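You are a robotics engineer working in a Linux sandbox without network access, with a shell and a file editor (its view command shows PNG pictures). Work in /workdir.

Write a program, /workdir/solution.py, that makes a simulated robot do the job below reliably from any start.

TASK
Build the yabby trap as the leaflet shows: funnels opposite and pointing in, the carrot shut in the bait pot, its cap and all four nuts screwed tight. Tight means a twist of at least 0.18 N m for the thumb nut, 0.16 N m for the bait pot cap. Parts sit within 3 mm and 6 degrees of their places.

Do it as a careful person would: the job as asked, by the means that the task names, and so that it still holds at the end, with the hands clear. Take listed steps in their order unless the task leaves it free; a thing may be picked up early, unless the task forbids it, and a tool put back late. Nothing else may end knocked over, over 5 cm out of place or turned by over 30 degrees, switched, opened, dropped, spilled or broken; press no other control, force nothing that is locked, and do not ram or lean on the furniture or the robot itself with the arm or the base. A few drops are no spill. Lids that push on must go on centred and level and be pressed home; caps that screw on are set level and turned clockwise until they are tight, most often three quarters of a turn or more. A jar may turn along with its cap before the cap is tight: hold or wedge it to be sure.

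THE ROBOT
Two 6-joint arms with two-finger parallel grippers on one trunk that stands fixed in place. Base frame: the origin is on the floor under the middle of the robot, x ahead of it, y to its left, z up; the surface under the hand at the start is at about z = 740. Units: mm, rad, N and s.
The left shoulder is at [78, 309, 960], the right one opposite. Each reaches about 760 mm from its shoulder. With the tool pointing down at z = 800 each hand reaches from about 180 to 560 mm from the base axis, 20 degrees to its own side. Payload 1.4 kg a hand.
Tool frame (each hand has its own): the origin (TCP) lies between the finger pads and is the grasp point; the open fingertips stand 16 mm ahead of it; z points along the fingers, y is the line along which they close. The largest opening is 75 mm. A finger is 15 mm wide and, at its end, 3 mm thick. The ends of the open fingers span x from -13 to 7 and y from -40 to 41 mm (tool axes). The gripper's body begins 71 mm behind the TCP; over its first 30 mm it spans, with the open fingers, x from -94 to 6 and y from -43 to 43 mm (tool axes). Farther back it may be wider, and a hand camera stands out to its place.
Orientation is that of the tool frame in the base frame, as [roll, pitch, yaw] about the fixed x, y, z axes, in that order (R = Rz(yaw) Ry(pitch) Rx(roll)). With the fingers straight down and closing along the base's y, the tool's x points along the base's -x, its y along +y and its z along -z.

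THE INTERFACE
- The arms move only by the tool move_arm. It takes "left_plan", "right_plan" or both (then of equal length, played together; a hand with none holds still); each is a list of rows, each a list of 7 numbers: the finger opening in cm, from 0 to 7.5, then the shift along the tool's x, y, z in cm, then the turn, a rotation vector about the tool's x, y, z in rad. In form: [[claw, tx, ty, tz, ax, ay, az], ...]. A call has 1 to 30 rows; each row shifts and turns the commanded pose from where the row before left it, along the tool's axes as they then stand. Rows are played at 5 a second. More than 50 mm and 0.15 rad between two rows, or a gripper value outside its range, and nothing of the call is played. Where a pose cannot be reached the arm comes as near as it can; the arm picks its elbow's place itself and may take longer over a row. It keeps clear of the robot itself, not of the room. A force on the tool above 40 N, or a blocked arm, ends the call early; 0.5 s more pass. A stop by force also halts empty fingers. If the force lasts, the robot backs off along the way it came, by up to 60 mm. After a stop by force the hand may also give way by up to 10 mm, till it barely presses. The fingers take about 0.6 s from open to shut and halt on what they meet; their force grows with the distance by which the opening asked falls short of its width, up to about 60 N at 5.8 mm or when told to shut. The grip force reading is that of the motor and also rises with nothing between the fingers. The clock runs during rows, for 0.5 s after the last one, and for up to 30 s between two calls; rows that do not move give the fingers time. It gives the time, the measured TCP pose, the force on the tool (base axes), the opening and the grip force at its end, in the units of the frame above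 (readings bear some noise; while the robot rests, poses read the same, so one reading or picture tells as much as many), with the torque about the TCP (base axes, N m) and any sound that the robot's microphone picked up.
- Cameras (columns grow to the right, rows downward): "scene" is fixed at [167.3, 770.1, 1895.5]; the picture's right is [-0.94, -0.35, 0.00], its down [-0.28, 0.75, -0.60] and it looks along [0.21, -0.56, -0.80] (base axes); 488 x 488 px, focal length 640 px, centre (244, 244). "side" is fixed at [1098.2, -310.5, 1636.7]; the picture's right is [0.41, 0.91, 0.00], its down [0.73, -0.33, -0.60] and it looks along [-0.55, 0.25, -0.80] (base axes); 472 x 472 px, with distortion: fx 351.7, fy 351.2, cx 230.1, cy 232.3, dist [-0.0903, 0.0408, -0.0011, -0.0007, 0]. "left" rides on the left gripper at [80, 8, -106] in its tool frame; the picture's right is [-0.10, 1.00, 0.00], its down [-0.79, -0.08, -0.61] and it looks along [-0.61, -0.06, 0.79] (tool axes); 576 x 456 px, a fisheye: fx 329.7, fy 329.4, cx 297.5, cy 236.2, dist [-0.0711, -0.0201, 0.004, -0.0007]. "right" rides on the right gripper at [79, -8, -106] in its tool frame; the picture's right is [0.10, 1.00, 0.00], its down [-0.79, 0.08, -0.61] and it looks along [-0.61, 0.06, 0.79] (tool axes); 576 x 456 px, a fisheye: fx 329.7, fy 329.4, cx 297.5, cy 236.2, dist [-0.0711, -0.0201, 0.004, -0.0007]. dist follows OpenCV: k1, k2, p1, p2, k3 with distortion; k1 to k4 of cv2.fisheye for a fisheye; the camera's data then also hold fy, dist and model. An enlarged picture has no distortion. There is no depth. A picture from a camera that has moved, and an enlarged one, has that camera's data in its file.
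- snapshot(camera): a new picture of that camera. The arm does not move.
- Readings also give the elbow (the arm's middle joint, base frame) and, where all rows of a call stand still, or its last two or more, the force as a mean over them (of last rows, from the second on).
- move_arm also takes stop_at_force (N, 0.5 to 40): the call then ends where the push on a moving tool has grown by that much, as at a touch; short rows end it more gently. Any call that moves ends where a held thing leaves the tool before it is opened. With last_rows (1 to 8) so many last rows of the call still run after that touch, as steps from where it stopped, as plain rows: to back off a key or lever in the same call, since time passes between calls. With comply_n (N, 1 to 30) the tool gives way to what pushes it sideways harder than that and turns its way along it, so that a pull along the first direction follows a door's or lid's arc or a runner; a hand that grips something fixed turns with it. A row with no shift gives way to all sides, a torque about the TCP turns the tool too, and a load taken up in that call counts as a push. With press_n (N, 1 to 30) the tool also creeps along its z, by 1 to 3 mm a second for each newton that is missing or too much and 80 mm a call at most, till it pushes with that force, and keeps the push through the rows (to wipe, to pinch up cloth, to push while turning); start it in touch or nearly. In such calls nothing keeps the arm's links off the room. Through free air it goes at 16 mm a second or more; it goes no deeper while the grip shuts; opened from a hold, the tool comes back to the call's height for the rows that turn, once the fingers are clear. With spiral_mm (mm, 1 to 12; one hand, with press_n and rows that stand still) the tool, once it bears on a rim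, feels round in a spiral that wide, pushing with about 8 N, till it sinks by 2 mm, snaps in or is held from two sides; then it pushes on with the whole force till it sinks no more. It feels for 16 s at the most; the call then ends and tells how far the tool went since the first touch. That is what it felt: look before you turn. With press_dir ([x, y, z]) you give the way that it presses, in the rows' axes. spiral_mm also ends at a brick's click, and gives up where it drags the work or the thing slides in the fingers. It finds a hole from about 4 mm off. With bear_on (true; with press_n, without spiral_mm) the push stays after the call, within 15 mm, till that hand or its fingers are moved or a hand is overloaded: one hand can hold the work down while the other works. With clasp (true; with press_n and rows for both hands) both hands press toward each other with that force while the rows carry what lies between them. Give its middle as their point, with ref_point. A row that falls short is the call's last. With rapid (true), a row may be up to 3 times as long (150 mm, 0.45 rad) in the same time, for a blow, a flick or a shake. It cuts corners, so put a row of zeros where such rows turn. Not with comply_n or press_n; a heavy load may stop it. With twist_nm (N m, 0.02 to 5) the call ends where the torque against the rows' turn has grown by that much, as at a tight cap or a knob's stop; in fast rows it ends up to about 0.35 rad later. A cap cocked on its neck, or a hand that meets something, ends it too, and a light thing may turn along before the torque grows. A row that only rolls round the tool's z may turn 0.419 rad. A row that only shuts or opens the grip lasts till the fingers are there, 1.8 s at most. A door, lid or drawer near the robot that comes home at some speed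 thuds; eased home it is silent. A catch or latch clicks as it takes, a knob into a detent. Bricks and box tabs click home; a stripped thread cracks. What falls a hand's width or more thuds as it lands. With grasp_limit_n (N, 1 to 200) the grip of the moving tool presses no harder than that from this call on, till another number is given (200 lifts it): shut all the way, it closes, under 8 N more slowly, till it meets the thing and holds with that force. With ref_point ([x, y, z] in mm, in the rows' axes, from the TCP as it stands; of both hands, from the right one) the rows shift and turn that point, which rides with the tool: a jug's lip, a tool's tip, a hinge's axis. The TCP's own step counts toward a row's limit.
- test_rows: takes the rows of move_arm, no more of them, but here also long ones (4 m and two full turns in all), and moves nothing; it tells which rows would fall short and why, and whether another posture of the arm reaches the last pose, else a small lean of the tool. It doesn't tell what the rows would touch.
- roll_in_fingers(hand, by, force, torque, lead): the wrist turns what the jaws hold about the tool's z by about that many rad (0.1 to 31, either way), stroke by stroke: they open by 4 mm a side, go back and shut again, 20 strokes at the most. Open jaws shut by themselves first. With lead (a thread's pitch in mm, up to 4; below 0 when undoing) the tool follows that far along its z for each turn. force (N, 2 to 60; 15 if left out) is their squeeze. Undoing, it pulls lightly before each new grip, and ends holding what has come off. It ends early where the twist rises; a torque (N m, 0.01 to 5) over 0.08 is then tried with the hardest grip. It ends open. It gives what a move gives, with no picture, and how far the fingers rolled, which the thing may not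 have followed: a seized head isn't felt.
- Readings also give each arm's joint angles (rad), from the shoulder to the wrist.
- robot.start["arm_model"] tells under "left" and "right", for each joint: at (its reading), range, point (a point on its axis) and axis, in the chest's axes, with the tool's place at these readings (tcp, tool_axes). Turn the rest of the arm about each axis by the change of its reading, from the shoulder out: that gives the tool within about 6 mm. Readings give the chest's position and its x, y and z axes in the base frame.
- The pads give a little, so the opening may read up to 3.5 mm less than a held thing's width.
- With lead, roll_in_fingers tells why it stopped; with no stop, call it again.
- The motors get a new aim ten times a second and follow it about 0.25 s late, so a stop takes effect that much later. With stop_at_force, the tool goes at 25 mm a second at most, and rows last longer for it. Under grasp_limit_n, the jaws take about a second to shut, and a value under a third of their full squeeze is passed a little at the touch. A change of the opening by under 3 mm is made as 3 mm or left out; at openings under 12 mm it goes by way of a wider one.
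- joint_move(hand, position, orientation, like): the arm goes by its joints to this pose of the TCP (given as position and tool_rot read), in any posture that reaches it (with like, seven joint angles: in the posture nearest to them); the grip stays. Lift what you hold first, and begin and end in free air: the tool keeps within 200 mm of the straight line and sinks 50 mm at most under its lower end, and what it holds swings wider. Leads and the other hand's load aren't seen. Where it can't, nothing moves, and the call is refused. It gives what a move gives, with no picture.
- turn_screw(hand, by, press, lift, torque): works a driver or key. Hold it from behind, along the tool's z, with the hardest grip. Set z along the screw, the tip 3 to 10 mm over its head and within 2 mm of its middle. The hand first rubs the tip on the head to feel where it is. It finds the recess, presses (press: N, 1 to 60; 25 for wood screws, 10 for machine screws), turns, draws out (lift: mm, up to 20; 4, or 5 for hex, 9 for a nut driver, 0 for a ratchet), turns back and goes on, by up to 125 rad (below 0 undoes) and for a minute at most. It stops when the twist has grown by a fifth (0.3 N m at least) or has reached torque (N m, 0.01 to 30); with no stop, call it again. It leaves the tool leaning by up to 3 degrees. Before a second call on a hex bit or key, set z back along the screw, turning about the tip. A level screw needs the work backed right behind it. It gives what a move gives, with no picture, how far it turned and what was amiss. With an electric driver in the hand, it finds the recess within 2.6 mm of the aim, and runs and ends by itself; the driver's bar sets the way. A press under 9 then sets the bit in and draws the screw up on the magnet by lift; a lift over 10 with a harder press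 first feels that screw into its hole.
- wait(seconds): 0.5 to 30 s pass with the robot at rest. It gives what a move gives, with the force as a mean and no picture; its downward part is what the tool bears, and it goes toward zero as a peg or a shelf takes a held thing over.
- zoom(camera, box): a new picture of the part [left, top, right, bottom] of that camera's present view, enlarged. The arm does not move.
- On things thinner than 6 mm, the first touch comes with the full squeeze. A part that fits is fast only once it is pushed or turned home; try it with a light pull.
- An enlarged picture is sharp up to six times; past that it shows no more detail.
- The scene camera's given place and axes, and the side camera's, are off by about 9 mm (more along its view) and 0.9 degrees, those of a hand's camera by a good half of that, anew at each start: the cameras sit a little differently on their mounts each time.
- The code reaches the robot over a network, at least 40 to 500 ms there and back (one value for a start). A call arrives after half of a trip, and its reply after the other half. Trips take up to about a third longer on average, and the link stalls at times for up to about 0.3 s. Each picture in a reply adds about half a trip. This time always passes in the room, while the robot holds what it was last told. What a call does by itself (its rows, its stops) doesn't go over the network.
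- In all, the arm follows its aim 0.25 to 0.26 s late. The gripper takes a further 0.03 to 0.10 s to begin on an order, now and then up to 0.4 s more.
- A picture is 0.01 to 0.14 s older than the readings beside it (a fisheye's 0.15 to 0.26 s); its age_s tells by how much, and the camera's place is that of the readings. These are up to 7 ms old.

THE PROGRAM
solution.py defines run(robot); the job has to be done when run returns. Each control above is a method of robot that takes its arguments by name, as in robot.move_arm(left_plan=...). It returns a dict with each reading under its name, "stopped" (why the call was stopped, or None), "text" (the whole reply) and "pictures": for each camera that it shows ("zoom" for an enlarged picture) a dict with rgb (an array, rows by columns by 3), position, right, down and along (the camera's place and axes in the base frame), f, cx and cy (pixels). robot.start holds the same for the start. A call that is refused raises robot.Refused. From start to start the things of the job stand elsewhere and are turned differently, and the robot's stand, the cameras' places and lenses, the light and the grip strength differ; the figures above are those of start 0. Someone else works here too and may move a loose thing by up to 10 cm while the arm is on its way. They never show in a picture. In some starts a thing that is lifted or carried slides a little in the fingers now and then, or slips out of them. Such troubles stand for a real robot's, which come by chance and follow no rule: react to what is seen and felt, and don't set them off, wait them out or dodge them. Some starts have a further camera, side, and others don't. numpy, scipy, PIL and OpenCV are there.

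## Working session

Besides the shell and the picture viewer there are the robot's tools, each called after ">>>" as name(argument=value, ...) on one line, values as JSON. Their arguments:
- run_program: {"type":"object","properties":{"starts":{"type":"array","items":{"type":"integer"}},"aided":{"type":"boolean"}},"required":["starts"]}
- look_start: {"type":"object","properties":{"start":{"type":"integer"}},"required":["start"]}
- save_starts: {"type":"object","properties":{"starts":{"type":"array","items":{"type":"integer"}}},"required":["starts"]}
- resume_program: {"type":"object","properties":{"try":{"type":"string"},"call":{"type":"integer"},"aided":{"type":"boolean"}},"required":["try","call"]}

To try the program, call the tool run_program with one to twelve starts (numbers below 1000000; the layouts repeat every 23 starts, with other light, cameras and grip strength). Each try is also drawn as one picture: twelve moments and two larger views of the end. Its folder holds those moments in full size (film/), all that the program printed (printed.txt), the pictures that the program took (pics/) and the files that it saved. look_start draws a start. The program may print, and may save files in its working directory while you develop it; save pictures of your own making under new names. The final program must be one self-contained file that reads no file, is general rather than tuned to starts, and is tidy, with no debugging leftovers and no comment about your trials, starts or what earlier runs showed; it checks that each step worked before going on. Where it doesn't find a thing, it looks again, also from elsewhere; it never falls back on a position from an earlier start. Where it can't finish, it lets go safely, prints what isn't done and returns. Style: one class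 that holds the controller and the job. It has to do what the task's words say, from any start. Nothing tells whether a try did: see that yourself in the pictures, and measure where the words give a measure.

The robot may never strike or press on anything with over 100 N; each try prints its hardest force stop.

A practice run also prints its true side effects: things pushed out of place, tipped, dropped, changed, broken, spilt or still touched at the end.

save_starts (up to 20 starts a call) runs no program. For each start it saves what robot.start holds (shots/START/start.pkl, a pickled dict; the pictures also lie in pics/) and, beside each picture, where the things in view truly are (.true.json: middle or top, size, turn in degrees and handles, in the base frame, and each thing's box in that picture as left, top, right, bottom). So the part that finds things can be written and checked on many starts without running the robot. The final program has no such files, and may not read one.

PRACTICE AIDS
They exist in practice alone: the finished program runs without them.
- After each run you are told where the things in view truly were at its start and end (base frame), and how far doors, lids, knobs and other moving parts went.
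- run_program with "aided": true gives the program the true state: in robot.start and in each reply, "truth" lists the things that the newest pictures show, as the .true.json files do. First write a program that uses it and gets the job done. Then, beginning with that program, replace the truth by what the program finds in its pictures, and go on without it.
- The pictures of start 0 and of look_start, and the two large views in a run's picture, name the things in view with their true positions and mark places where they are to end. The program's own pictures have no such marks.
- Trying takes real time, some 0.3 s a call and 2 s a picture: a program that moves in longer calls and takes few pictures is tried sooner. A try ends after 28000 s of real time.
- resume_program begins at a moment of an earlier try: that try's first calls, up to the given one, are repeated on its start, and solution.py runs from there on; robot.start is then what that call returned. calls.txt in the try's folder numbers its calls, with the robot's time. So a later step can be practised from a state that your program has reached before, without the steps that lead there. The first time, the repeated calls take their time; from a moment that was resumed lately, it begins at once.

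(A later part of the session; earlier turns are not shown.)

```bash
cd /workdir; cat src/f_fit.py src/g_job.py
```

```text
    # -------------------------------------------------------------- fitting parts

    def misses(self, part, goal):
        """How far the leading points of a part are from their places at a goal."""
        return carry(self.pose(part), part.shape.leading) - carry(goal, part.shape.leading)

    def seat_at(self, part, height):
        """The pose of a part over its seat, at a height above the table."""
        return self.pose(self.base) @ shift(z=height - part.seat[2, 3]) @ part.seat

    def over_seat(self, part, within):
        return part.seat is not None and length(self.misses(part, self.seat_at(part, 0))[:, :2]).max() < within

    def put_in_seat(self, part):
        self.rebase(part, self.base, part.seat, [0.004, 0.004, 0.004, 0.5, 0.5, 3])
        self.loosen(self.base, NUDGE)

    def light_push(self, hand, point):
        """The force that lets a point of the tool sink clearly when nothing bears it."""
        turning = self.giving(hand, self.arms[hand].joints, (0, 0, 1), point)
        return np.clip(11 / (turning ** 2 @ STIFFNESS), 2, 5)

    def wiggle(self, hand, goal, radius, swing=0.0, harder=0.0, turn=0.0, **options):
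        """Circles, swings or turns the load about a pose while pressing it straight down; gives its misses."""
        part, time = self.arms[hand].load, np.linspace(0, 1, 29)[1:] if radius else np.ones(1)
        size = np.minimum(1, np.minimum(4 * time, 3 * (1 - time)))
        across, along = size * np.cos(6 * PI * time), size * np.sin(6 * PI * time)
        sunk = min(self.misses(part, goal)[:, 2].mean(), 0)
        yaws = swing * size * np.sin(10 * PI * time) + turn * time
        poses = shift(radius * across, radius * along, sunk) @ goal @ spin(2, yaws)
        path, point = self.reach(hand, self.holding_at(hand, poses))[0], part.local[:3, 3]
        forces = (self.light_push(hand, point) + harder) * np.c_[-along / 4, across / 4, -np.ones(len(time))]
        self.follow(hand, path, free=False, push=self.giving(hand, path, forces, point), **options)
        return self.misses(part, goal)

    def tap_in(self, hand, goal):
        """Sets the load down again and again, each time where its way in most likely is; tells whether it sank in."""
        part, lead, tops = self.arms[hand].load, np.zeros(2), [-2.0]
        places = np.mgrid[-5:5.1:0.5, -5:5.1:0.5].reshape(2, -1).T
        chances = (1 + (length(places) / 3) ** 2) ** -2

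        def catches(offsets):
            return np.exp(-(length(offsets) / 1.3) ** 4)

        for tap in range(12):
            top, target = np.median(tops), places[(catches(places[:, None] - places) @ chances).argmax()]
            aim, lifted = shift(*target + lead) @ goal, shift(*self.misses(part, goal)[0, :2], top + 4) @ goal
            hop = np.vstack([[lifted], shift(z=top + np.array([4.5, 4.5, 2.5, 0.5, -1])) @ aim])
            self.follow(hand, self.reach(hand, self.holding_at(hand, hop))[0], rest=0, free=False)
            self.wiggle(hand, aim, 0)
            miss = self.misses(part, goal)[0]
            if top - 4 < miss[2] and (miss[2] < top - 0.7 or not tap):
                self.wiggle(hand, shift(*miss[:2]) @ goal, 2)
            *aside, depth = self.misses(part, goal)[0]
            if depth < top - 3.5:
                return length(aside) < 6
            tops.append(depth)
            lead = np.clip(lead + (target - miss[:2]) / 2, -3, 3)
            chances *= 1 - 0.9 * catches(places - miss[:2])
        return False

    def rock_in(self, hand, goal, witness):
        """Rocks a wide load on its seat until all its leading points sink in; the other hand's camera may check it."""
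        part = self.arms[hand].load
        self.slide(hand, self.holding_at(hand, shift(z=-2) @ goal), step=4, free=False)
        for radius in (0, 2, 3.5, 5):
            if self.wiggle(hand, goal, radius, 0.7 * radius / length(part.shape.leading).max())[:, 2].max() < -4.5:
                break
        self.aim_at(hand, goal, witness)
        miss = self.misses(part, self.seat_at(part, SEATS[part.kind].contact))
        return miss[:, 2].max() < -4.5 and length(miss[:, :2]).max() < 6

    def thread_on(self, hand, goal):
        """Gives the cap its first turn; tells whether it then stands a light pull, and else turns it back."""
        part = self.arms[hand].load
        turn, point = np.diff(self.sweep(hand, goal, THREADS["cap"].grasp))[0], part.local[:3, 3]
        self.slide(hand, self.holding_at(hand, shift(z=-2) @ goal), step=4, free=False)
        self.wiggle(hand, goal, 1.5)
        self.grip(hand, 0.0, grasp_limit_n=25)
        self.wiggle(hand, goal, 1.0, turn=turn, twist_nm=0.25)
        path = [self.reach(hand, shift(z=1) @ self.tool(hand))[0]] * 2
        self.follow(hand, path, free=False, push=self.giving(hand, path, (0, 0, self.light_push(hand, point)), point))
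        if self.misses(part, goal)[0, 2] < 2:
            return True
        yaw = turn / 2 + wrap(heading(inverse(goal) @ self.pose(part)) - turn / 2)
        self.turn(hand, shift(z=8) @ goal, inverse(part.local), (yaw, 0))
        return False

    def aim_at(self, hand, goal, cameras):
        """Measures the load and what is built round its goal; tells whether the load was seen."""
        part = self.arms[hand].load
        around = carry(goal, part.shape.leading)[:, None] + np.array(list(itertools.product((-20, 20), repeat=3)))
        seen = False
        for camera in cameras:
            picture = self.picture(camera)
            self.track(picture, self.base, NUDGE)
            if seen:
                self.measure(picture, part)
            else:
                seen = self.track(picture, part, SLIDE, inverse(part.local) @ shift(*PAD[0]))
            for points in around:
                picture = self.close_up(camera, points)
                self.measure(picture, self.base)
                seen = self.measure(picture, part) or seen
        return seen

    def lower(self, hand, goal):
        """Lets a load that has found its way sink to its goal, in short steps so that it cannot bind hard."""
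        part = self.arms[hand].load
        for _ in range(10):
            above = self.misses(part, goal)[:, 2].mean()
            step = shift(z=max(above - 25, 0)) @ goal
            path = self.reach(hand, self.holding_at(hand, between(shift(z=above) @ goal, step, 3)))[0]
            self.follow(hand, path, free=False, push=self.giving(hand, path, (0, 0, -1.5), part.local[:3, 3]))
            if above < 25:
                break
            if self.misses(part, step)[:, 2].mean() > 5:
                self.wiggle(hand, step, 1.5)

    def insert(self, hand):
        """Feels the load into its seat on the base."""
        part, cameras = self.arms[hand].load, [hand]
        contact, home = SEATS[part.kind].contact, part.seat[2, 3]
        wide = len(part.shape.leading) > 1
        above, *below = self.holding_at(hand, np.array([self.seat_at(part, z) for z in (contact + 25, contact, home)]))
        self.go(hand, above, *below)
        if wide and self.view(OTHER[hand], (part, self.base), self.seat_at(part, contact)[:3, 3], (200, 450), below):
            cameras.insert(0, OTHER[hand])
        self.aim_at(hand, self.seat_at(part, contact + 12), cameras[:1])
        for _ in range(4):
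            self.settle(hand, self.holding_at(hand, self.seat_at(part, contact + 11)), 3)
            self.aim_at(hand, self.seat_at(part, contact), cameras)
            goal = self.seat_at(part, contact)
            feel_in = self.thread_on if part.kind == "cap" else self.tap_in
            if self.rock_in(hand, goal, cameras[:-1]) if wide else feel_in(hand, goal):
                break
            lift = 12 - self.misses(part, goal)[:, 2].min()
            self.slide(hand, shift(z=lift) @ self.tool(hand), step=8, rest=0, free=False)
        else:
            raise Setback(f"the {part.kind} did not go in")
        if part.kind == "carrot":
            self.settle(hand, self.holding_at(hand, self.seat_at(part, home)), 3)
        elif part.kind != "cap":
            self.press_home(hand)
        self.leave_in_seat(hand)

    def press_home(self, hand):
        """Takes a load that has found its way down to its seat; a post has to be turned into its square socket."""
        part = self.arms[hand].load
        goal, post = self.pose(self.base) @ part.seat, part.kind == "post"
        self.grip(hand, 0.0, grasp_limit_n=14)
        self.lower(hand, goal)
        for radius in (1.5, 3) if post else (0, 1.5, 3):
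            if self.wiggle(hand, goal, radius, 0.02 * radius * post, 2.0)[:, 2].max() < 2:
                return

    def press_again(self, part):
        """Takes hold of a part that stands too high and works it home."""
        goal = self.pose(self.base) @ part.seat
        choice = self.choose_grasp(part, HOLDS[part.kind], goal[None], 0)
        if choice is not None:
            hand = choice.hand
            self.take(part, choice)
            self.slide(hand, self.holding_at(hand, shift(z=8 + self.misses(part, goal)[:, 2].max()) @ goal), step=4)
            self.aim_at(hand, self.pose(part), [hand])
            self.press_home(hand)
            self.leave_in_seat(hand)

    def leave_in_seat(self, hand):
        self.put_in_seat(self.arms[hand].load)
        self.release(hand)

    def turn(self, hand, axis, grasp, yaws, sink=0.0, step=0.12, **options):
        """Turns the tool about an upright axis from one yaw to another while it sinks."""
        parts = np.linspace(0, 1, int(abs(yaws[1] - yaws[0]) / step) + 2)[1:]
        poses = axis @ shift(z=-sink * parts) @ spin(2, yaws[0] + (yaws[1] - yaws[0]) * parts) @ grasp
        return self.follow(hand, self.reach(hand, poses)[0], free=False, **options)

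    def sweep(self, hand, axis, grasp):
        """The first and last yaw of the longest clockwise turn that a hand can make about an upright axis."""
        yaws = np.arange(PI, -3 * PI, -0.05)
        good = np.r_[False, self.reach(hand, axis @ spin(2, yaws) @ grasp)[1] > 0.12, False]
        runs = np.flatnonzero(np.diff(good)).reshape(-1, 2) - [0, 1]
        return max(yaws[runs], default=np.zeros(2), key=lambda ends: ends[0] - ends[1])

    def stands_twist(self, hand, torque):
        """Twists the gripped part clockwise by the wrist's spring; tells whether it stands a torque in N mm."""
        self.grip(hand, 0.0, grasp_limit_n=200)
        for _ in range(7):
            before = self.tool(hand)
            joints, margin = self.reach(hand, before @ spin(2, torque / STIFFNESS[5] + 0.02))
            if margin < 0.02 or self.follow(hand, [joints], free=False):
                break
            if twist(inverse(before) @ self.tool(hand))[2] < 0.02:
                return True
        return False

    def screw(self, part):
        """Turns a part on its thread, stroke by stroke, until it is tight."""
        thread, hold, grasp = THREADS[part.kind], HOLDS[part.kind], THREADS[part.kind].grasp
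        sweeps = {side: self.sweep(side, self.pose(part), grasp) for side in SIDE}
        hand = max(SIDE, key=lambda side: np.ptp(sweeps[side]) - out_from(side, self.pose(part)) / 300
                   - length((self.tool(side) - self.pose(part))[:3, 3]) / 500)
        arm, (first, last) = self.arms[hand], sweeps[hand]
        if first - last < 1:
            raise Setback(f"the {part.kind} is out of reach for turning")
        arm.claw, arm.hold = hold.opening, hold
        self.go(hand, self.pose(part) @ shift(z=22) @ spin(2, first) @ grasp, self.pose(part) @ spin(2, last) @ grasp)
        for stroke in range(24):
            self.get_in_step(hand)
            picture = self.picture(hand)
            self.track(picture, self.base, NUDGE)
            self.measure(picture, part)
            self.settle(hand, self.pose(part) @ spin(2, first) @ grasp, 2.5)
            self.grip(hand, 0.0, grasp_limit_n=25)
            if abs(arm.gap - hold.width) > 4:
                self.release(hand)
                raise Setback(f"the fingers missed the {part.kind}")
            held, wrist = inverse(self.pose(part)) @ self.tool(hand), arm.joints[5]
            yaw = first + wrap(heading(held @ DOWN) - first)
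            off = carry(inverse(grasp) @ spin(2, -yaw) @ held, PAD)[0] - PAD[0]
            stopped = self.turn(hand, self.pose(part), grasp @ shift(off[0], 0, off[2]), (yaw, last),
                                thread.pitch * (yaw - last) / 2 / PI + 1.5, twist_nm=0.2)
            tight = stopped and stroke > 0 and self.stands_twist(hand, thread.tight)
            part.local = part.local @ shift(z=-thread.pitch * abs(arm.joints[5] - wrist) / 2 / PI)
            self.loosen(part, [0, 0, 0, 0, 0, 0.3 * thread.pitch])
            if tight:
                self.release(hand)
                return
            yaw = last + wrap(heading(inverse(self.pose(part)) @ self.tool(hand) @ DOWN) - last - 2) + 2
            self.grip(hand, hold.opening)
            self.turn(hand, self.pose(part) @ shift(z=3), grasp, (yaw, first), step=0.25, rapid=True)
        raise Setback(f"the {part.kind} does not get tight")

    def see_in_seat(self, hand, part):
        """Measures a part on the base; a post is sought anew, as it may have turned on its rod."""
        picture = self.picture(hand)
        if not self.track(picture, self.base, NUDGE):
            return False
        if part.kind == "carrot":
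            return pot_is_filled(picture, self.relation(self.cameras[hand], self.base)[0])
        if part.kind != "post":
            return self.track(picture, part, STRAY)
        picture, trials = self.close_up(hand, self.outline(part)), []
        self.measure(picture, self.base)
        for turn in (-PI / 6, PI / 6, 0):
            self.rebase(part, self.base, part.seat @ shift(z=3) @ spin(2, turn), ON_ROD)
            trials.append((proof(self.match(picture, part), part.kind), turn))
        merit, turn = max(trials)
        part.local = part.local @ spin(2, turn)
        return merit > 0.58 and self.measure(picture, part)

    def height_over_seat(self, part):
        """Measures how far a part stands over its last place; one that is not seen there is lost."""
        middle = self.outline(part).mean(0)
        hands = sorted(SIDE, key=lambda hand: length(self.tool(hand)[:3, 3] - middle), reverse="wall" in part.kind)
        height = None
        for attempt, hand in enumerate(hands * 3):
            if (attempt < 2 or self.view(hand, (part, self.base), middle, (170, 350))) and self.see_in_seat(hand, part):
                off = inverse(part.seat) @ part.local
                height = off[2, 3] + SEATS[part.kind].sinks
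                if part.kind == "post" and abs(wrap(heading(off), PI / 2)) > 0.15:
                    height = max(height, SOCKET_DEPTH)
                if height < 2.5 or attempt > 1:
                    break
        if height is None:
            part.parent, part.local = None, self.pose(part)
            raise self.lose(part, "is not seen in its seat")
        return height

    # -------------------------------------------------------------- the steps of the leaflet

    def site_costs(self, sites, spare):
        """How badly poses of the base suit the work; infinite where they leave less than some mm to spare."""
        corners, funnels = sites[:, None] @ CORNERS, SEATS["funnel wall"]
        walls = shift(z=funnels.rise) @ sites[:, None] @ funnels.places[:, 0]
        front = corners[..., 0, 3].min(1)
        slack = np.min([UPRIGHT_REACH - np.min([out_from(hand, corners) for hand in SIDE], 0).max(1),
                        front - 180,
                        100 * self.reach("left", walls[:, :1] @ WALL_HOLD.grasps)[1].max(1) - 12,
                        100 * self.reach("right", walls[:, 1:] @ HOLDS["take wall"].grasps)[1].max(1) - 8], 0)
        overhang = np.maximum(-self.table_depth[cell_of(corners[..., :3, 3])].min(1), 0)
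        costs = 12 / (slack.clip(0) + 2) + np.maximum(213 - front, 0) / 6 + overhang / 25
        return np.where((slack >= spare) & (overhang < 70 - spare), costs, np.inf)

    def place_base(self):
        """Draws the base to where an upright hand can turn every thread and the walls can be put in."""
        x, y, yaw = np.mgrid[300:336:5, -72:73:6, -0.2:0.21:0.04].reshape(3, -1)
        sites = on_table(x, y, yaw)
        for spare, limit in ((0, 3), (0, 7), (-3, 12), (-6, 20)):
            if self.site_costs(self.pose(self.base)[None], spare)[0] < limit:
                return
            costs = self.site_costs(sites, 6) + np.abs(yaw)
            self.haul(self.base, HOLDS["base"], sites[np.isfinite(costs)], costs[np.isfinite(costs)])
        raise Setback("the base does not stay where it is needed")

    def draw_rim_nearer(self, rim):
        pose = self.pose(rim)
        x, y = np.mgrid[-260:-39:20, -100:101:20].reshape(2, -1)
        goals = shift(x, y) @ pose
        out = np.min([out_from(hand, goals) for hand in SIDE], 0)
        costs = np.hypot(x, 2 * y) / 200 + np.maximum(out - 560, 0) / 25
        costs += np.maximum(-self.table_depth[cell_of((goals[:, None] @ CORNERS)[..., :3, 3])].min(1), 0) / 10
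        self.haul(rim, HOLDS["wire"], goals, costs)

    def fetch(self, kind):
        """Picks a part of a kind and gives it a free seat, such that the others can follow."""
        seating = SEATS[kind]
        parts = [part for part in self.parts if part.kind == kind]
        places = [place for place in seating.places
                  if not any(part.done and length(part.seat[:3, 3] - place[0, :3, 3]) < 20 for part in parts)]
        parts = [part for part in parts if not part.done]
        hold = HOLDS["upright cap" if kind == "cap" else kind]
        for _ in range(3):
            self.recheck()
            base = self.pose(self.base)
            choices = [[self.choose_grasp(part, hold, base @ place, seating.rise) for place in places] for part in parts]
            costs = np.array([[choice.cost if choice else 99 for choice in row] for row in choices])
            row, column = min(zip(*linear_sum_assignment(costs)), key=lambda pair: costs[pair])
            part, choice = parts[row], choices[row][column]
            if choice is None and "wall" in kind:
                choice = self.choose_hand_over(part, base @ places[column], seating.rise)
            if choice is not None:
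                break
            near = min(out_from(hand, self.pose(part)) for hand in SIDE) < UPRIGHT_REACH
            if kind == "rim":
                self.draw_rim_nearer(part)
            elif "wall" in kind or not self.set_aside(part, base[None], shared=near):
                raise Setback(f"the {kind} is out of reach")
        else:
            raise Setback(f"the {kind} cannot be brought to its seat")
        self.pick(part, choice)
        part.seat = inverse(base) @ choice.goal
        if kind == "cap":
            grasp = THREADS[kind].grasp
            part.seat = part.seat @ spin(2, self.sweep(choice.hand, choice.goal, grasp)[0]) @ grasp @ inverse(choice.grasp)
        return part

    def mount(self, kind):
        """Brings one more part of a kind home, or goes on with one that is under way."""
        under_way = [part for part in self.parts if part.kind == kind and part.seat is not None and not part.done]
        part = under_way[0] if under_way else self.fetch(kind)
        hand = self.holder(part)
        if hand and self.arms[hand].hold is HOLDS["give wall"]:
            self.hand_over(hand)
            hand = OTHER[hand]
        if hand:
            self.insert(hand)
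        elif self.height_over_seat(part) > 3.5 and kind not in THREADS:
            self.press_again(part)
        if kind in THREADS:
            self.screw(part)
        height = self.height_over_seat(part)
        if height > 3.5:
            raise Setback(f"the {kind} stands {height:.0f} mm too high")
        if kind != "carrot":
            self.base.shape = joined(self.base.shape, part.shape, shift(z=-SEATS[kind].sinks) @ part.seat)
        part.done = True

    def recover(self):
        """After a setback, frees the hands and looks for what is lost."""
        for hand, arm in self.arms.items():
            if arm.load is None:
                if arm.claw == 0:
                    self.grip(hand, arm.hold.opening, grasp_limit_n=200)
                away = self.tool(hand) @ shift(z=-BACK_OFF)
                if self.room_check(hand)(self.true_joints(hand)) < 20 and self.reach(hand, away)[1] > 0:
                    self.slide(hand, away)
            elif self.over_seat(arm.load, 40):
                clear = self.seat_at(arm.load, SEATS[arm.load.kind].contact + 25)
                self.grip(hand, 0.0, grasp_limit_n=arm.hold.squeeze)
                self.slide(hand, shift(z=max(-self.misses(arm.load, clear)[:, 2].mean(), 0)) @ self.tool(hand))
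        self.search()
        for hand, arm in self.arms.items():
            if arm.load is not None and arm.load.seat is None:
                self.put_away(hand)

    def persist(self, step, *arguments):
        """Takes a step, and takes it again after setbacks."""
        for attempt in range(8):
            try:
                if attempt:
                    self.recover()
                return step(*arguments)
            except Setback as setback:
                last = setback
                print(f"Setback: {setback}.")
        raise last

    def withdraw(self):
        """Leaves what the hands hold on the table and takes them out of the way."""
        for hand, arm in self.arms.items():
            try:
                if arm.load is not None:
                    self.put_away(hand)
                self.rest(hand)
            except Setback as setback:
                print(f"The {hand} hand is not clear: {setback}.")

    def build(self):
        try:
            self.persist(self.survey)
            self.persist(self.place_base)
            for kind in SEATS:
                while any(part.kind == kind and not part.done for part in self.parts):
                    self.persist(self.mount, kind)
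            print("The trap is built.")
        except Setback as setback:
            left = [part.kind for part in self.parts if part.kind in SEATS and not part.done]
            print(f"Stopped because {setback}. Not done: {', '.join(left)}.")
        self.withdraw()


def run(robot):
    TrapBuilder(robot).build()
```

```bash
cd /workdir; sed -n 1,400p src/b_vision.py
```

```text
# ------------------------------------------------------------------ pictures

OPEN_VIEW = SimpleNamespace(solids=[], balls=np.zeros((0, 4)))


def camera_pose(picture):
    pose = shift(*picture["position"])
    left, _, right = np.linalg.svd(np.array([picture["right"], picture["down"], picture["along"]]).T)
    pose[:3, :3] = left @ right
    return pose


def project(picture, points):
    """Pixels (column, row) of points given in the camera's axes."""
    aside = length(points[..., :2]) + 1e-9
    angle = np.arctan2(aside, points[..., 2])
    terms = picture.get("dist")
    if picture.get("model") == "fisheye":
        angle = np.minimum(angle, 1.5)
        radius = angle * np.polyval([*terms[::-1], 1], angle ** 2)
    else:
        radius = np.tan(np.minimum(angle, 1.45))
        if terms is not None:
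            square = np.minimum(radius ** 2, 1.2)
            radius = radius * (1 + terms[0] * square + terms[1] * square ** 2)
    focal = [picture["f"], picture.get("fy", picture["f"])]
    return points[..., :2] * (radius / aside)[..., None] * focal + [picture["cx"] - 0.5, picture["cy"] - 0.5]


def in_picture(picture, points, border=3):
    rows, columns = picture["rgb"].shape[:2]
    pixels = project(picture, points)
    inside = (pixels > border).all(-1) & (pixels < [columns - 1 - border, rows - 1 - border]).all(-1)
    return inside & (points[..., 2] > 0.48 * length(points))


def ramp(values, low, high):
    return np.clip((values - low) / (high - low), 0, 1)


def likeness(rgb, colour):
    """From 0 to 1, how much each pixel is green, orange or brass."""
    red, green, blue = np.moveaxis(rgb.astype(np.float32) + 6, -1, 0)
    if colour == "green":
        return ramp((green - red) / (green + red), -0.04, 0.22)
    if colour == "orange":
        return ramp((red - green) / (red + green), 0.08, 0.32)
    return ramp((green - blue) / (green + blue), 0.14, 0.42)


def features(picture, colour):
    """The channels in which a part's edges are sought."""
    cache = picture.setdefault("features", {})
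    if colour not in cache:
        rgb = picture["rgb"].astype(np.float32)
        if colour:
            cache[colour] = (likeness(rgb, colour) * 100)[..., None]
        else:
            red, green, blue = np.moveaxis(rgb, -1, 0)
            cache[colour] = np.dstack([rgb.mean(2), red - blue, green - (red + blue) / 2])
    return cache[colour]


def edge_points(picture, model, pose, scenery, spacing=7.0):
    """Points on the edges of a part (own axes) that show at this pose (camera axes).

    Returned with the edges' directions and a direction that leads out of the part.
    """
    eye = inverse(pose)[:3, 3]
    start, end, first, second, crease = np.moveaxis(model.edges, 1, 0)
    sight = eye - (start + end) / 2
    lit_first, lit_second = (first * sight).sum(1) > 0, (second * sight).sum(1) > 0
    shown = (lit_first != lit_second) | (lit_first & (crease[:, 0] > 0))
    start, end, outward = start[shown], end[shown], (first + second)[shown]
    span = length(np.diff(project(picture, carry(pose, np.stack([start, end], 1))), axis=1))[:, 0]
    total = np.r_[0, np.cumsum(np.minimum(span, 2500) / min(spacing, span.sum() / 14 + 0.1))]
    marks = np.arange(0.5, total[-1], 1.0)
    edge = np.searchsorted(total, marks) - 1
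    part = (marks - total[edge]) / np.diff(total)[edge]
    along = (end - start)[edge]
    points = start[edge] + along * part[:, None]
    keep = in_picture(picture, carry(pose, points), 5)
    solids = scenery.solids + [(pose @ solid, half) for solid, half in model.solids]
    keep[keep] = ~hidden(carry(pose, points[keep]), solids, scenery.balls)
    return points[keep], (along / length(along)[:, None])[keep], outward[edge][keep]


def edge_pixels(picture, pose, edges):
    """For edge points: pixels, outward normals, rates by a twist of the part, and pixels per mm."""
    points, along, outward = edges
    pixels = project(picture, carry(pose, points))
    by_point = np.stack([project(picture, carry(pose, points + step)) - pixels for step in np.eye(3) * 0.01], -1) * 100
    tangent = np.einsum("nij,nj->ni", by_point, along)
    normals = tangent[:, ::-1] * [1, -1] / (length(tangent)[:, None] + 1e-9)
    normals *= np.where(np.einsum("ni,nij,nj->n", normals, by_point, outward) < 0, -1, 1)[:, None]
    rates = np.concatenate([np.cross(points[:, None], by_point), by_point], -1)
    return pixels, normals, rates, length(np.einsum("ni,nij->nj", normals, by_point))


def edge_strength(change):
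    """From the change of the channels along an outward normal (last axis)."""
    return np.maximum(-change[..., 0], 0) if change.shape[-1] == 1 else length(change)


def nearest_edges(channels, pixels, normals, reach):
    """How far along its normal each point has a likely edge, and that edge's clearness."""
    steps = np.arange(-reach - 2, reach + 3)
    grid = (pixels[:, None, None] + steps[:, None, None] * normals[:, None, None]
            + np.arange(-2, 3)[:, None] * (normals[:, ::-1] * [1, -1])[:, None, None]).astype(np.float32)
    grid = grid.reshape(len(pixels), -1, 2)
    values = cv2.remap(channels, grid[..., 0], grid[..., 1], cv2.INTER_LINEAR, borderMode=cv2.BORDER_REPLICATE)
    values = values.reshape(len(pixels), len(steps), 5, -1).mean(2)
    strength = edge_strength(values[:, 2:] - values[:, :-2]) / 2
    before, middle, after = strength[:, :-2], strength[:, 1:-1], strength[:, 2:]
    merit = ((middle >= before) & (middle > after) & (middle > 2.5)) * np.minimum(middle, 25) ** 0.7
    merit = merit * np.exp(-2 * (steps[2:-2] / reach) ** 2)
    best = np.arange(len(pixels)), merit.argmax(1)
    bend = np.minimum(before[best] - 2 * middle[best] + after[best], -1e-6)
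    offset = best[1] - reach + np.clip((before[best] - after[best]) / bend / 2, -0.5, 0.5)
    return offset, (merit[best] > 0) * np.minimum(middle[best] / 10, 1)


def likely_twists(channels, pixels, normals, rates, spread, count):
    """Searches the spread of a part's pose; gives the best twists and the search's grain in pixels."""
    root = np.linalg.cholesky(spread)
    across = np.einsum("ni,nij->nj", normals, rates) @ root
    sizes = np.linalg.svd(across, compute_uv=False) / math.sqrt(len(pixels))
    grain = 1.5
    while np.prod(np.maximum(1, 3 * sizes / grain)) > 5000:
        grain *= 1.2
    if sizes[0] < 1.0:
        return [np.zeros(6)], grain
    small = cv2.GaussianBlur(channels, (0, 0), max(0.3 * grain, 0.7))
    small = cv2.resize(small, None, fx=1.4 / grain, fy=1.4 / grain, interpolation=cv2.INTER_AREA)
    small = small.reshape(small.shape[:2] + (-1,))
    down, right = np.gradient(small, axis=(0, 1))
    angles = np.arange(16) * PI / 8
    maps = []
    for angle in angles:
        facing = edge_strength(right * math.cos(angle) + down * math.sin(angle))
        sideways = length(down * math.cos(angle) - right * math.sin(angle))
        clear = np.maximum(facing - sideways, 0)
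        maps.append(np.pad(cv2.GaussianBlur(clear / (clear + 8), (0, 0), 0.8), 1))
    maps = np.array(maps)
    chosen = np.arange(len(pixels))[::len(pixels) // 120 + 1]
    bins = np.round(np.arctan2(normals[chosen, 1], normals[chosen, 0]) * 8 / PI).astype(int) % 16
    moves = (rates[chosen] @ root * 1.4 / grain).reshape(-1, 6).T.astype(np.float32)
    origin = ((pixels[chosen] + 0.5) * 1.4 / grain + 1).astype(np.float32)

    def merit(draws):
        cells = (origin + (draws.astype(np.float32) @ moves).reshape(len(draws), -1, 2)).astype(np.int32)
        found = maps[bins, cells[..., 1].clip(0, maps.shape[1] - 1), cells[..., 0].clip(0, maps.shape[2] - 1)]
        return found.mean(1) * np.exp(-0.008 * (draws ** 2).sum(1))

    axes = np.linalg.svd(across, full_matrices=False)[2]
    random = np.random.default_rng(0)
    widths = 1.4 * (sizes > 0.3 * grain)
    draws = random.normal(size=(int(np.prod(np.maximum(1, 3 * sizes / grain)) * 4) + 200, 6)) * widths @ axes
    scores, best = merit(draws), []
    while len(best) < count and scores.max() > 0.6 * (best[0][1] if best else 0):
        top = draws[scores.argmax()]
        near = top + random.normal(size=(150, 6)) * np.minimum(widths, 0.5 * grain / (sizes + 1e-9)) @ axes
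        near = np.vstack([top, near])
        best.append((near[merit(near).argmax()], scores.max()))
        scores[length((draws - top) @ axes.T * sizes) < 2.5 * grain] = -1
    return [root @ draw for draw, _ in best], grain


def refine(picture, model, expected, spread, pose, scenery, grain):
    """Draws a pose onto the picture's edges; the part may look a little stouter or leaner than its model."""
    channels, prior = features(picture, model.colour), np.linalg.inv(spread)
    reaches = [int(reach) for reach in grain * 2.5 * 0.62 ** np.arange(8) if reach > 4] + [4, 3, 3]
    stout = 0.0
    for round_, reach in enumerate(reaches):
        if round_ in (0, len(reaches) - 3):
            edges = edge_points(picture, model, pose, scenery)
            if len(edges[0]) < 8:
                return None
        pixels, normals, rates, scale = edge_pixels(picture, pose, edges)
        swell = np.hypot(0.55 if model.colour else 0.25, 0.18 * scale)
        offset, clearness = nearest_edges(channels, pixels + normals * (swell * stout)[:, None], normals, reach)
        across = np.einsum("ni,nij->nj", normals, rates)
        noise = np.hypot(max(0.18 * reach, 0.5), 0.12 * scale)
        away, miss, offset = twist(inverse(expected) @ pose), offset / noise, offset + swell * stout
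        for soft in (3.0, 1.5, 1.5):
            weight = clearness / noise ** 2 / (1 + (miss / soft) ** 2) ** 2 * min(1, (60 / len(miss)) ** 0.5)
            share = weight * swell / (weight @ swell ** 2 + 1)
            weighted = weight[:, None] * (across - np.outer(swell, share @ across))
            information, pull = weighted.T @ across, weighted.T @ offset
            step = np.linalg.solve(information + prior, pull - prior @ away)
            stout = share @ (offset - across @ step)
            miss = (offset - across @ step - swell * stout) / noise
        seen = pose @ motion(np.linalg.solve(information + prior * 1e-3, pull + prior @ step * 1e-3))
        pose = pose @ motion(step)
    agrees = clearness * np.exp(-miss ** 2 / 4)
    away = twist(inverse(expected) @ pose)
    level = np.abs(edges[1][:, 2]) < 0.5
    return SimpleNamespace(pose=pose, seen=seen, information=information, match=agrees.mean(), points=len(agrees),
                           level_match=agrees @ level / (level.sum() + 1),
                           surprise=math.sqrt(away @ prior @ away + stout ** 2), pixels=pixels, agrees=agrees, stout=stout)


def fit_edges(picture, model, expected, spread, scenery):
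    """The pose (camera axes) near the expected one at which a part's edges best match the picture."""
    edges = edge_points(picture, model, expected, scenery)
    if len(edges[0]) < 8:
        return None
    pixels, normals, rates, _ = edge_pixels(picture, expected, edges)
    twists, grain = likely_twists(features(picture, model.colour), pixels, normals, rates, spread, 4)
    fits = [refine(picture, model, expected, spread, expected @ motion(guess), scenery, grain) for guess in twists]
    return max(filter(None, fits), default=None,
               key=lambda fit: fit.match * min(1, fit.points / len(pixels)) ** 0.5 - 0.006 * fit.surprise ** 2)


# ------------------------------------------------------------------ first sight of things

CELL = 3.0
CELLS = np.moveaxis(np.mgrid[-150:1000:CELL, -850:850:CELL, 0:1][..., 0], 0, -1).astype(np.float32)


def mark(colour, height, width, least, yaws=(0,), doubt=4.0):
    """What shows a part in a top view, the least match that proves it, the yaws to try and the doubt in mm."""
    step = yaws[1] - yaws[0] if len(yaws) > 1 else 2e-4
    return SimpleNamespace(colour=colour, height=height, width=width, least=least, yaws=yaws, doubt=doubt,
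                           sigmas=[1e-4, 1e-4, step / 2, 300, 300, 0.05])


MARKS = {"base": mark("orange", 28, 43, 0.55, np.arange(-2.5, 3) * PI / 12, 6),
         "rack": mark("green", 62, 230, 0.4, np.arange(-2, 3) * 0.2, 18),
         "rim": mark("brass", GRIP_HEIGHT, 26, 0.55, np.arange(-1, 2) * 0.2, 7),
         "cap": mark("orange", 12, 52, 0.65), "carrot": mark("orange", 24, 29, 0.65), "nut": mark("brass", 7, 26, 0.6),
         "post": mark(None, POST_HEIGHT, 22, 0.68, np.arange(3) * PI / 6)}


def proof(fit, kind):
    """How well a fit proves a part; a post has to show its ends, as any rod or leg has upright edges."""
    if fit is None:
        return 0.0
    return min(fit.match, fit.level_match if kind == "post" else 1) - 0.006 * fit.surprise ** 2


def disc(diameter):
    return cv2.getStructuringElement(cv2.MORPH_ELLIPSE, (int(diameter / CELL) // 2 * 2 + 1,) * 2)


def sample(picture, channels, points):
    """The values of a picture's channels at points (camera axes)."""
    pixels = project(picture, points).astype(np.float32)
    return cv2.remap(np.ascontiguousarray(channels), pixels[..., 0], pixels[..., 1], cv2.INTER_LINEAR)


def top_view(picture, eye, height):
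    """A picture laid out on a level plane over the table, and which of the CELLS it shows."""
    points = carry(inverse(eye) @ shift(z=TABLE + height), CELLS)
    return sample(picture, picture["rgb"], points), in_picture(picture, points)


def post_tops(picture, eye):
    """Pale spots that have an upright shaft under them, the likeliest first."""
    rgb, seen = top_view(picture, eye, POST_HEIGHT)
    red, _, blue = np.moveaxis(rgb.astype(np.float32) + 6, -1, 0)
    pale = cv2.morphologyEx(cv2.GaussianBlur((blue - red) / (blue + red), (0, 0), 1.2), cv2.MORPH_TOPHAT, disc(39))
    bright = cv2.GaussianBlur(blue, (0, 0), 1.5)
    pale = cv2.GaussianBlur(pale, (0, 0), 1.5) * ramp(bright / cv2.blur(blue, (15, 15)), 0.8, 1.05)
    pale *= ramp(bright, 50, 90) * cv2.erode(seen.astype(np.uint8), disc(15))
    peaks = (pale == cv2.dilate(pale, disc(24))) & (pale > 0.008)
    if not peaks.any():
        return []
    tops = CELLS[peaks] + [0, 0, TABLE + POST_HEIGHT]
    across = np.cross(tops - eye[:3, 3], [0, 0, 1])
    rows = tops[:, None] + (across / length(across)[:, None])[:, None] * np.arange(-18, 19, 1.5)[:, None]
    shafts = np.hstack([rows - [0, 0, down] for down in range(20, 105, 6)])
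    shade = sample(picture, picture["rgb"].mean(2).astype(np.float32), carry(inverse(eye), shafts))
    stripes = np.diff(np.log(shade + 10).reshape(len(tops), -1, rows.shape[1]))
    usual = np.median(stripes, 1)
    merit = np.minimum(pale[peaks], 0.06) ** 0.5 * usual.std(1) / (np.abs(stripes - usual[:, None]).mean((1, 2)) + 0.03)
    return [(*tops[k, :2], 0.0) for k in np.argsort(-merit) if merit[k] > 0.18]


def guesses(picture, eye, kind, known, slack):
    """Places and yaws at which a picture suggests a part, beside some known solids; the likeliest first."""
    if kind == "post":
        return post_tops(picture, eye)
    sign, found = MARKS[kind], []
    rgb, seen = top_view(picture, eye, sign.height)
    orange = seen & (likeness(rgb, "orange") > 0.6)
    mask = seen & (likeness(rgb, sign.colour) > 0.5) & (orange == (sign.colour == "orange"))
    rays = carry(inverse(eye) @ shift(z=TABLE + sign.height), CELLS[mask])
    mask[mask] = ~hidden(2 * rays, [(inverse(eye) @ pose, half + 3) for pose, half in known], OPEN_VIEW.balls)
    mask = cv2.morphologyEx(mask.astype(np.uint8), cv2.MORPH_OPEN, np.ones((2, 2)), anchor=(0, 0))
    mask = cv2.morphologyEx(mask, cv2.MORPH_CLOSE, disc(sign.width / 3.5))
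    for contour in cv2.findContours(mask, cv2.RETR_EXTERNAL, cv2.CHAIN_APPROX_NONE)[0]:
        rim = CELLS[contour[:, 0, 1], contour[:, 0, 0], :2]
        middle, sides, angle = cv2.minAreaRect(rim)
        misfit = abs(min(sides) + CELL - sign.width) / sign.width
        if misfit > slack:
            continue
        yaw = 0.0
        if kind == "rim":
            yaw, misfit = math.radians(angle + 90 * (sides[1] > sides[0])), abs(max(sides) - 56)
        elif kind == "rack":
            funnels = orange & (cv2.fillConvexPoly(np.zeros_like(mask), cv2.convexHull(contour), 1) > 0)
            if not funnels.any():
                continue
            x, y = CELLS[funnels].mean(0)[:2] - middle
            yaw = math.atan2(-x, y)
        found.append((misfit, (*middle, yaw)))
    return [guess for _, guess in sorted(found)]


def pot_is_filled(picture, base):
    """Whether the pot's mouth is as bright an orange as its lip, for a pose of the base in the camera's axes."""
    rings = np.array([np.c_[circle(radius), np.full(24, POT_TOP)] for radius in (6, 19.6)])
    rgb = sample(picture, picture["rgb"], carry(base, rings))
    mouth, lip = np.median(likeness(rgb, "orange") * rgb[..., 0], 1)
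    return mouth > max(0.75 * lip, 30)


def hull_of(cells):
    hull = cv2.convexHull(cv2.findNonZero(cells.astype(np.uint8)))
    return cv2.fillConvexPoly(np.zeros(cells.shape, np.uint8), hull, 1) > 0


def cell_of(points):
    """The index of the cells under points."""
    index = np.round((points[..., :2] - CELLS[0, 0, :2]) / CELL).astype(int).clip(0, np.array(CELLS.shape[:2]) - 1)
    return index[..., 0], index[..., 1]


def bare_table(picture, eye, inside):
    """The cells in which a picture shows the same plain surface as inside a patch of the table, and all it shows."""
    rgb, seen = top_view(picture, eye, 0)
    if (seen & inside).sum() < 2000:
        return np.zeros((2, *seen.shape), bool)
    logs = np.log(rgb.astype(np.float32) + 6)
    tint = cv2.blur(logs[..., :2] - logs[..., 1:], (3, 3))
    step = cv2.morphologyEx(cv2.medianBlur(logs[..., 1], 3), cv2.MORPH_GRADIENT, disc(15))
    plain = (length(tint - np.median(tint[seen & inside], 0)) < 0.06) & (step < np.median(step[seen & inside]) + 0.07)
    labels = cv2.connectedComponents(cv2.morphologyEx((plain & seen).astype(np.uint8), cv2.MORPH_OPEN, disc(24)))[1]
    return np.isin(labels, labels[inside]) & (labels > 0), seen


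def table_depth(views, things):
    """For each cell, how far it lies inside the table's working area; from (picture, eye) pairs and the things' places.

    The area ends at the table's edge; behind the things, where the leaflet stands, only what shows bare counts.
    """
    inside = np.zeros(CELLS.shape[:2], bool)
    inside[cell_of(things)] = True
    inside = hull_of(inside)
    votes, voters = np.sum([bare_table(*view, inside) for view in views], 0)
    bare = cv2.morphologyEx((votes > np.maximum(0.42 * (voters + 1), 2)).astype(np.uint8), cv2.MORPH_OPEN, disc(45)) > 0
    near = np.min([length(CELLS[..., :2] - [60, 300 * side]) for side in SIDE.values()], 0) < 430
    table = (hull_of(inside | bare) & (hull_of(inside | near) | bare)).astype(np.uint8)
    gaps = cv2.connectedComponents(1 - table)[1]
    table[np.bincount(gaps.ravel())[gaps] < 2000] = 1
    return (cv2.distanceTransform(table, cv2.DIST_L2, 5) - cv2.distanceTransform(1 - table, cv2.DIST_L2, 5)) * CELL
```

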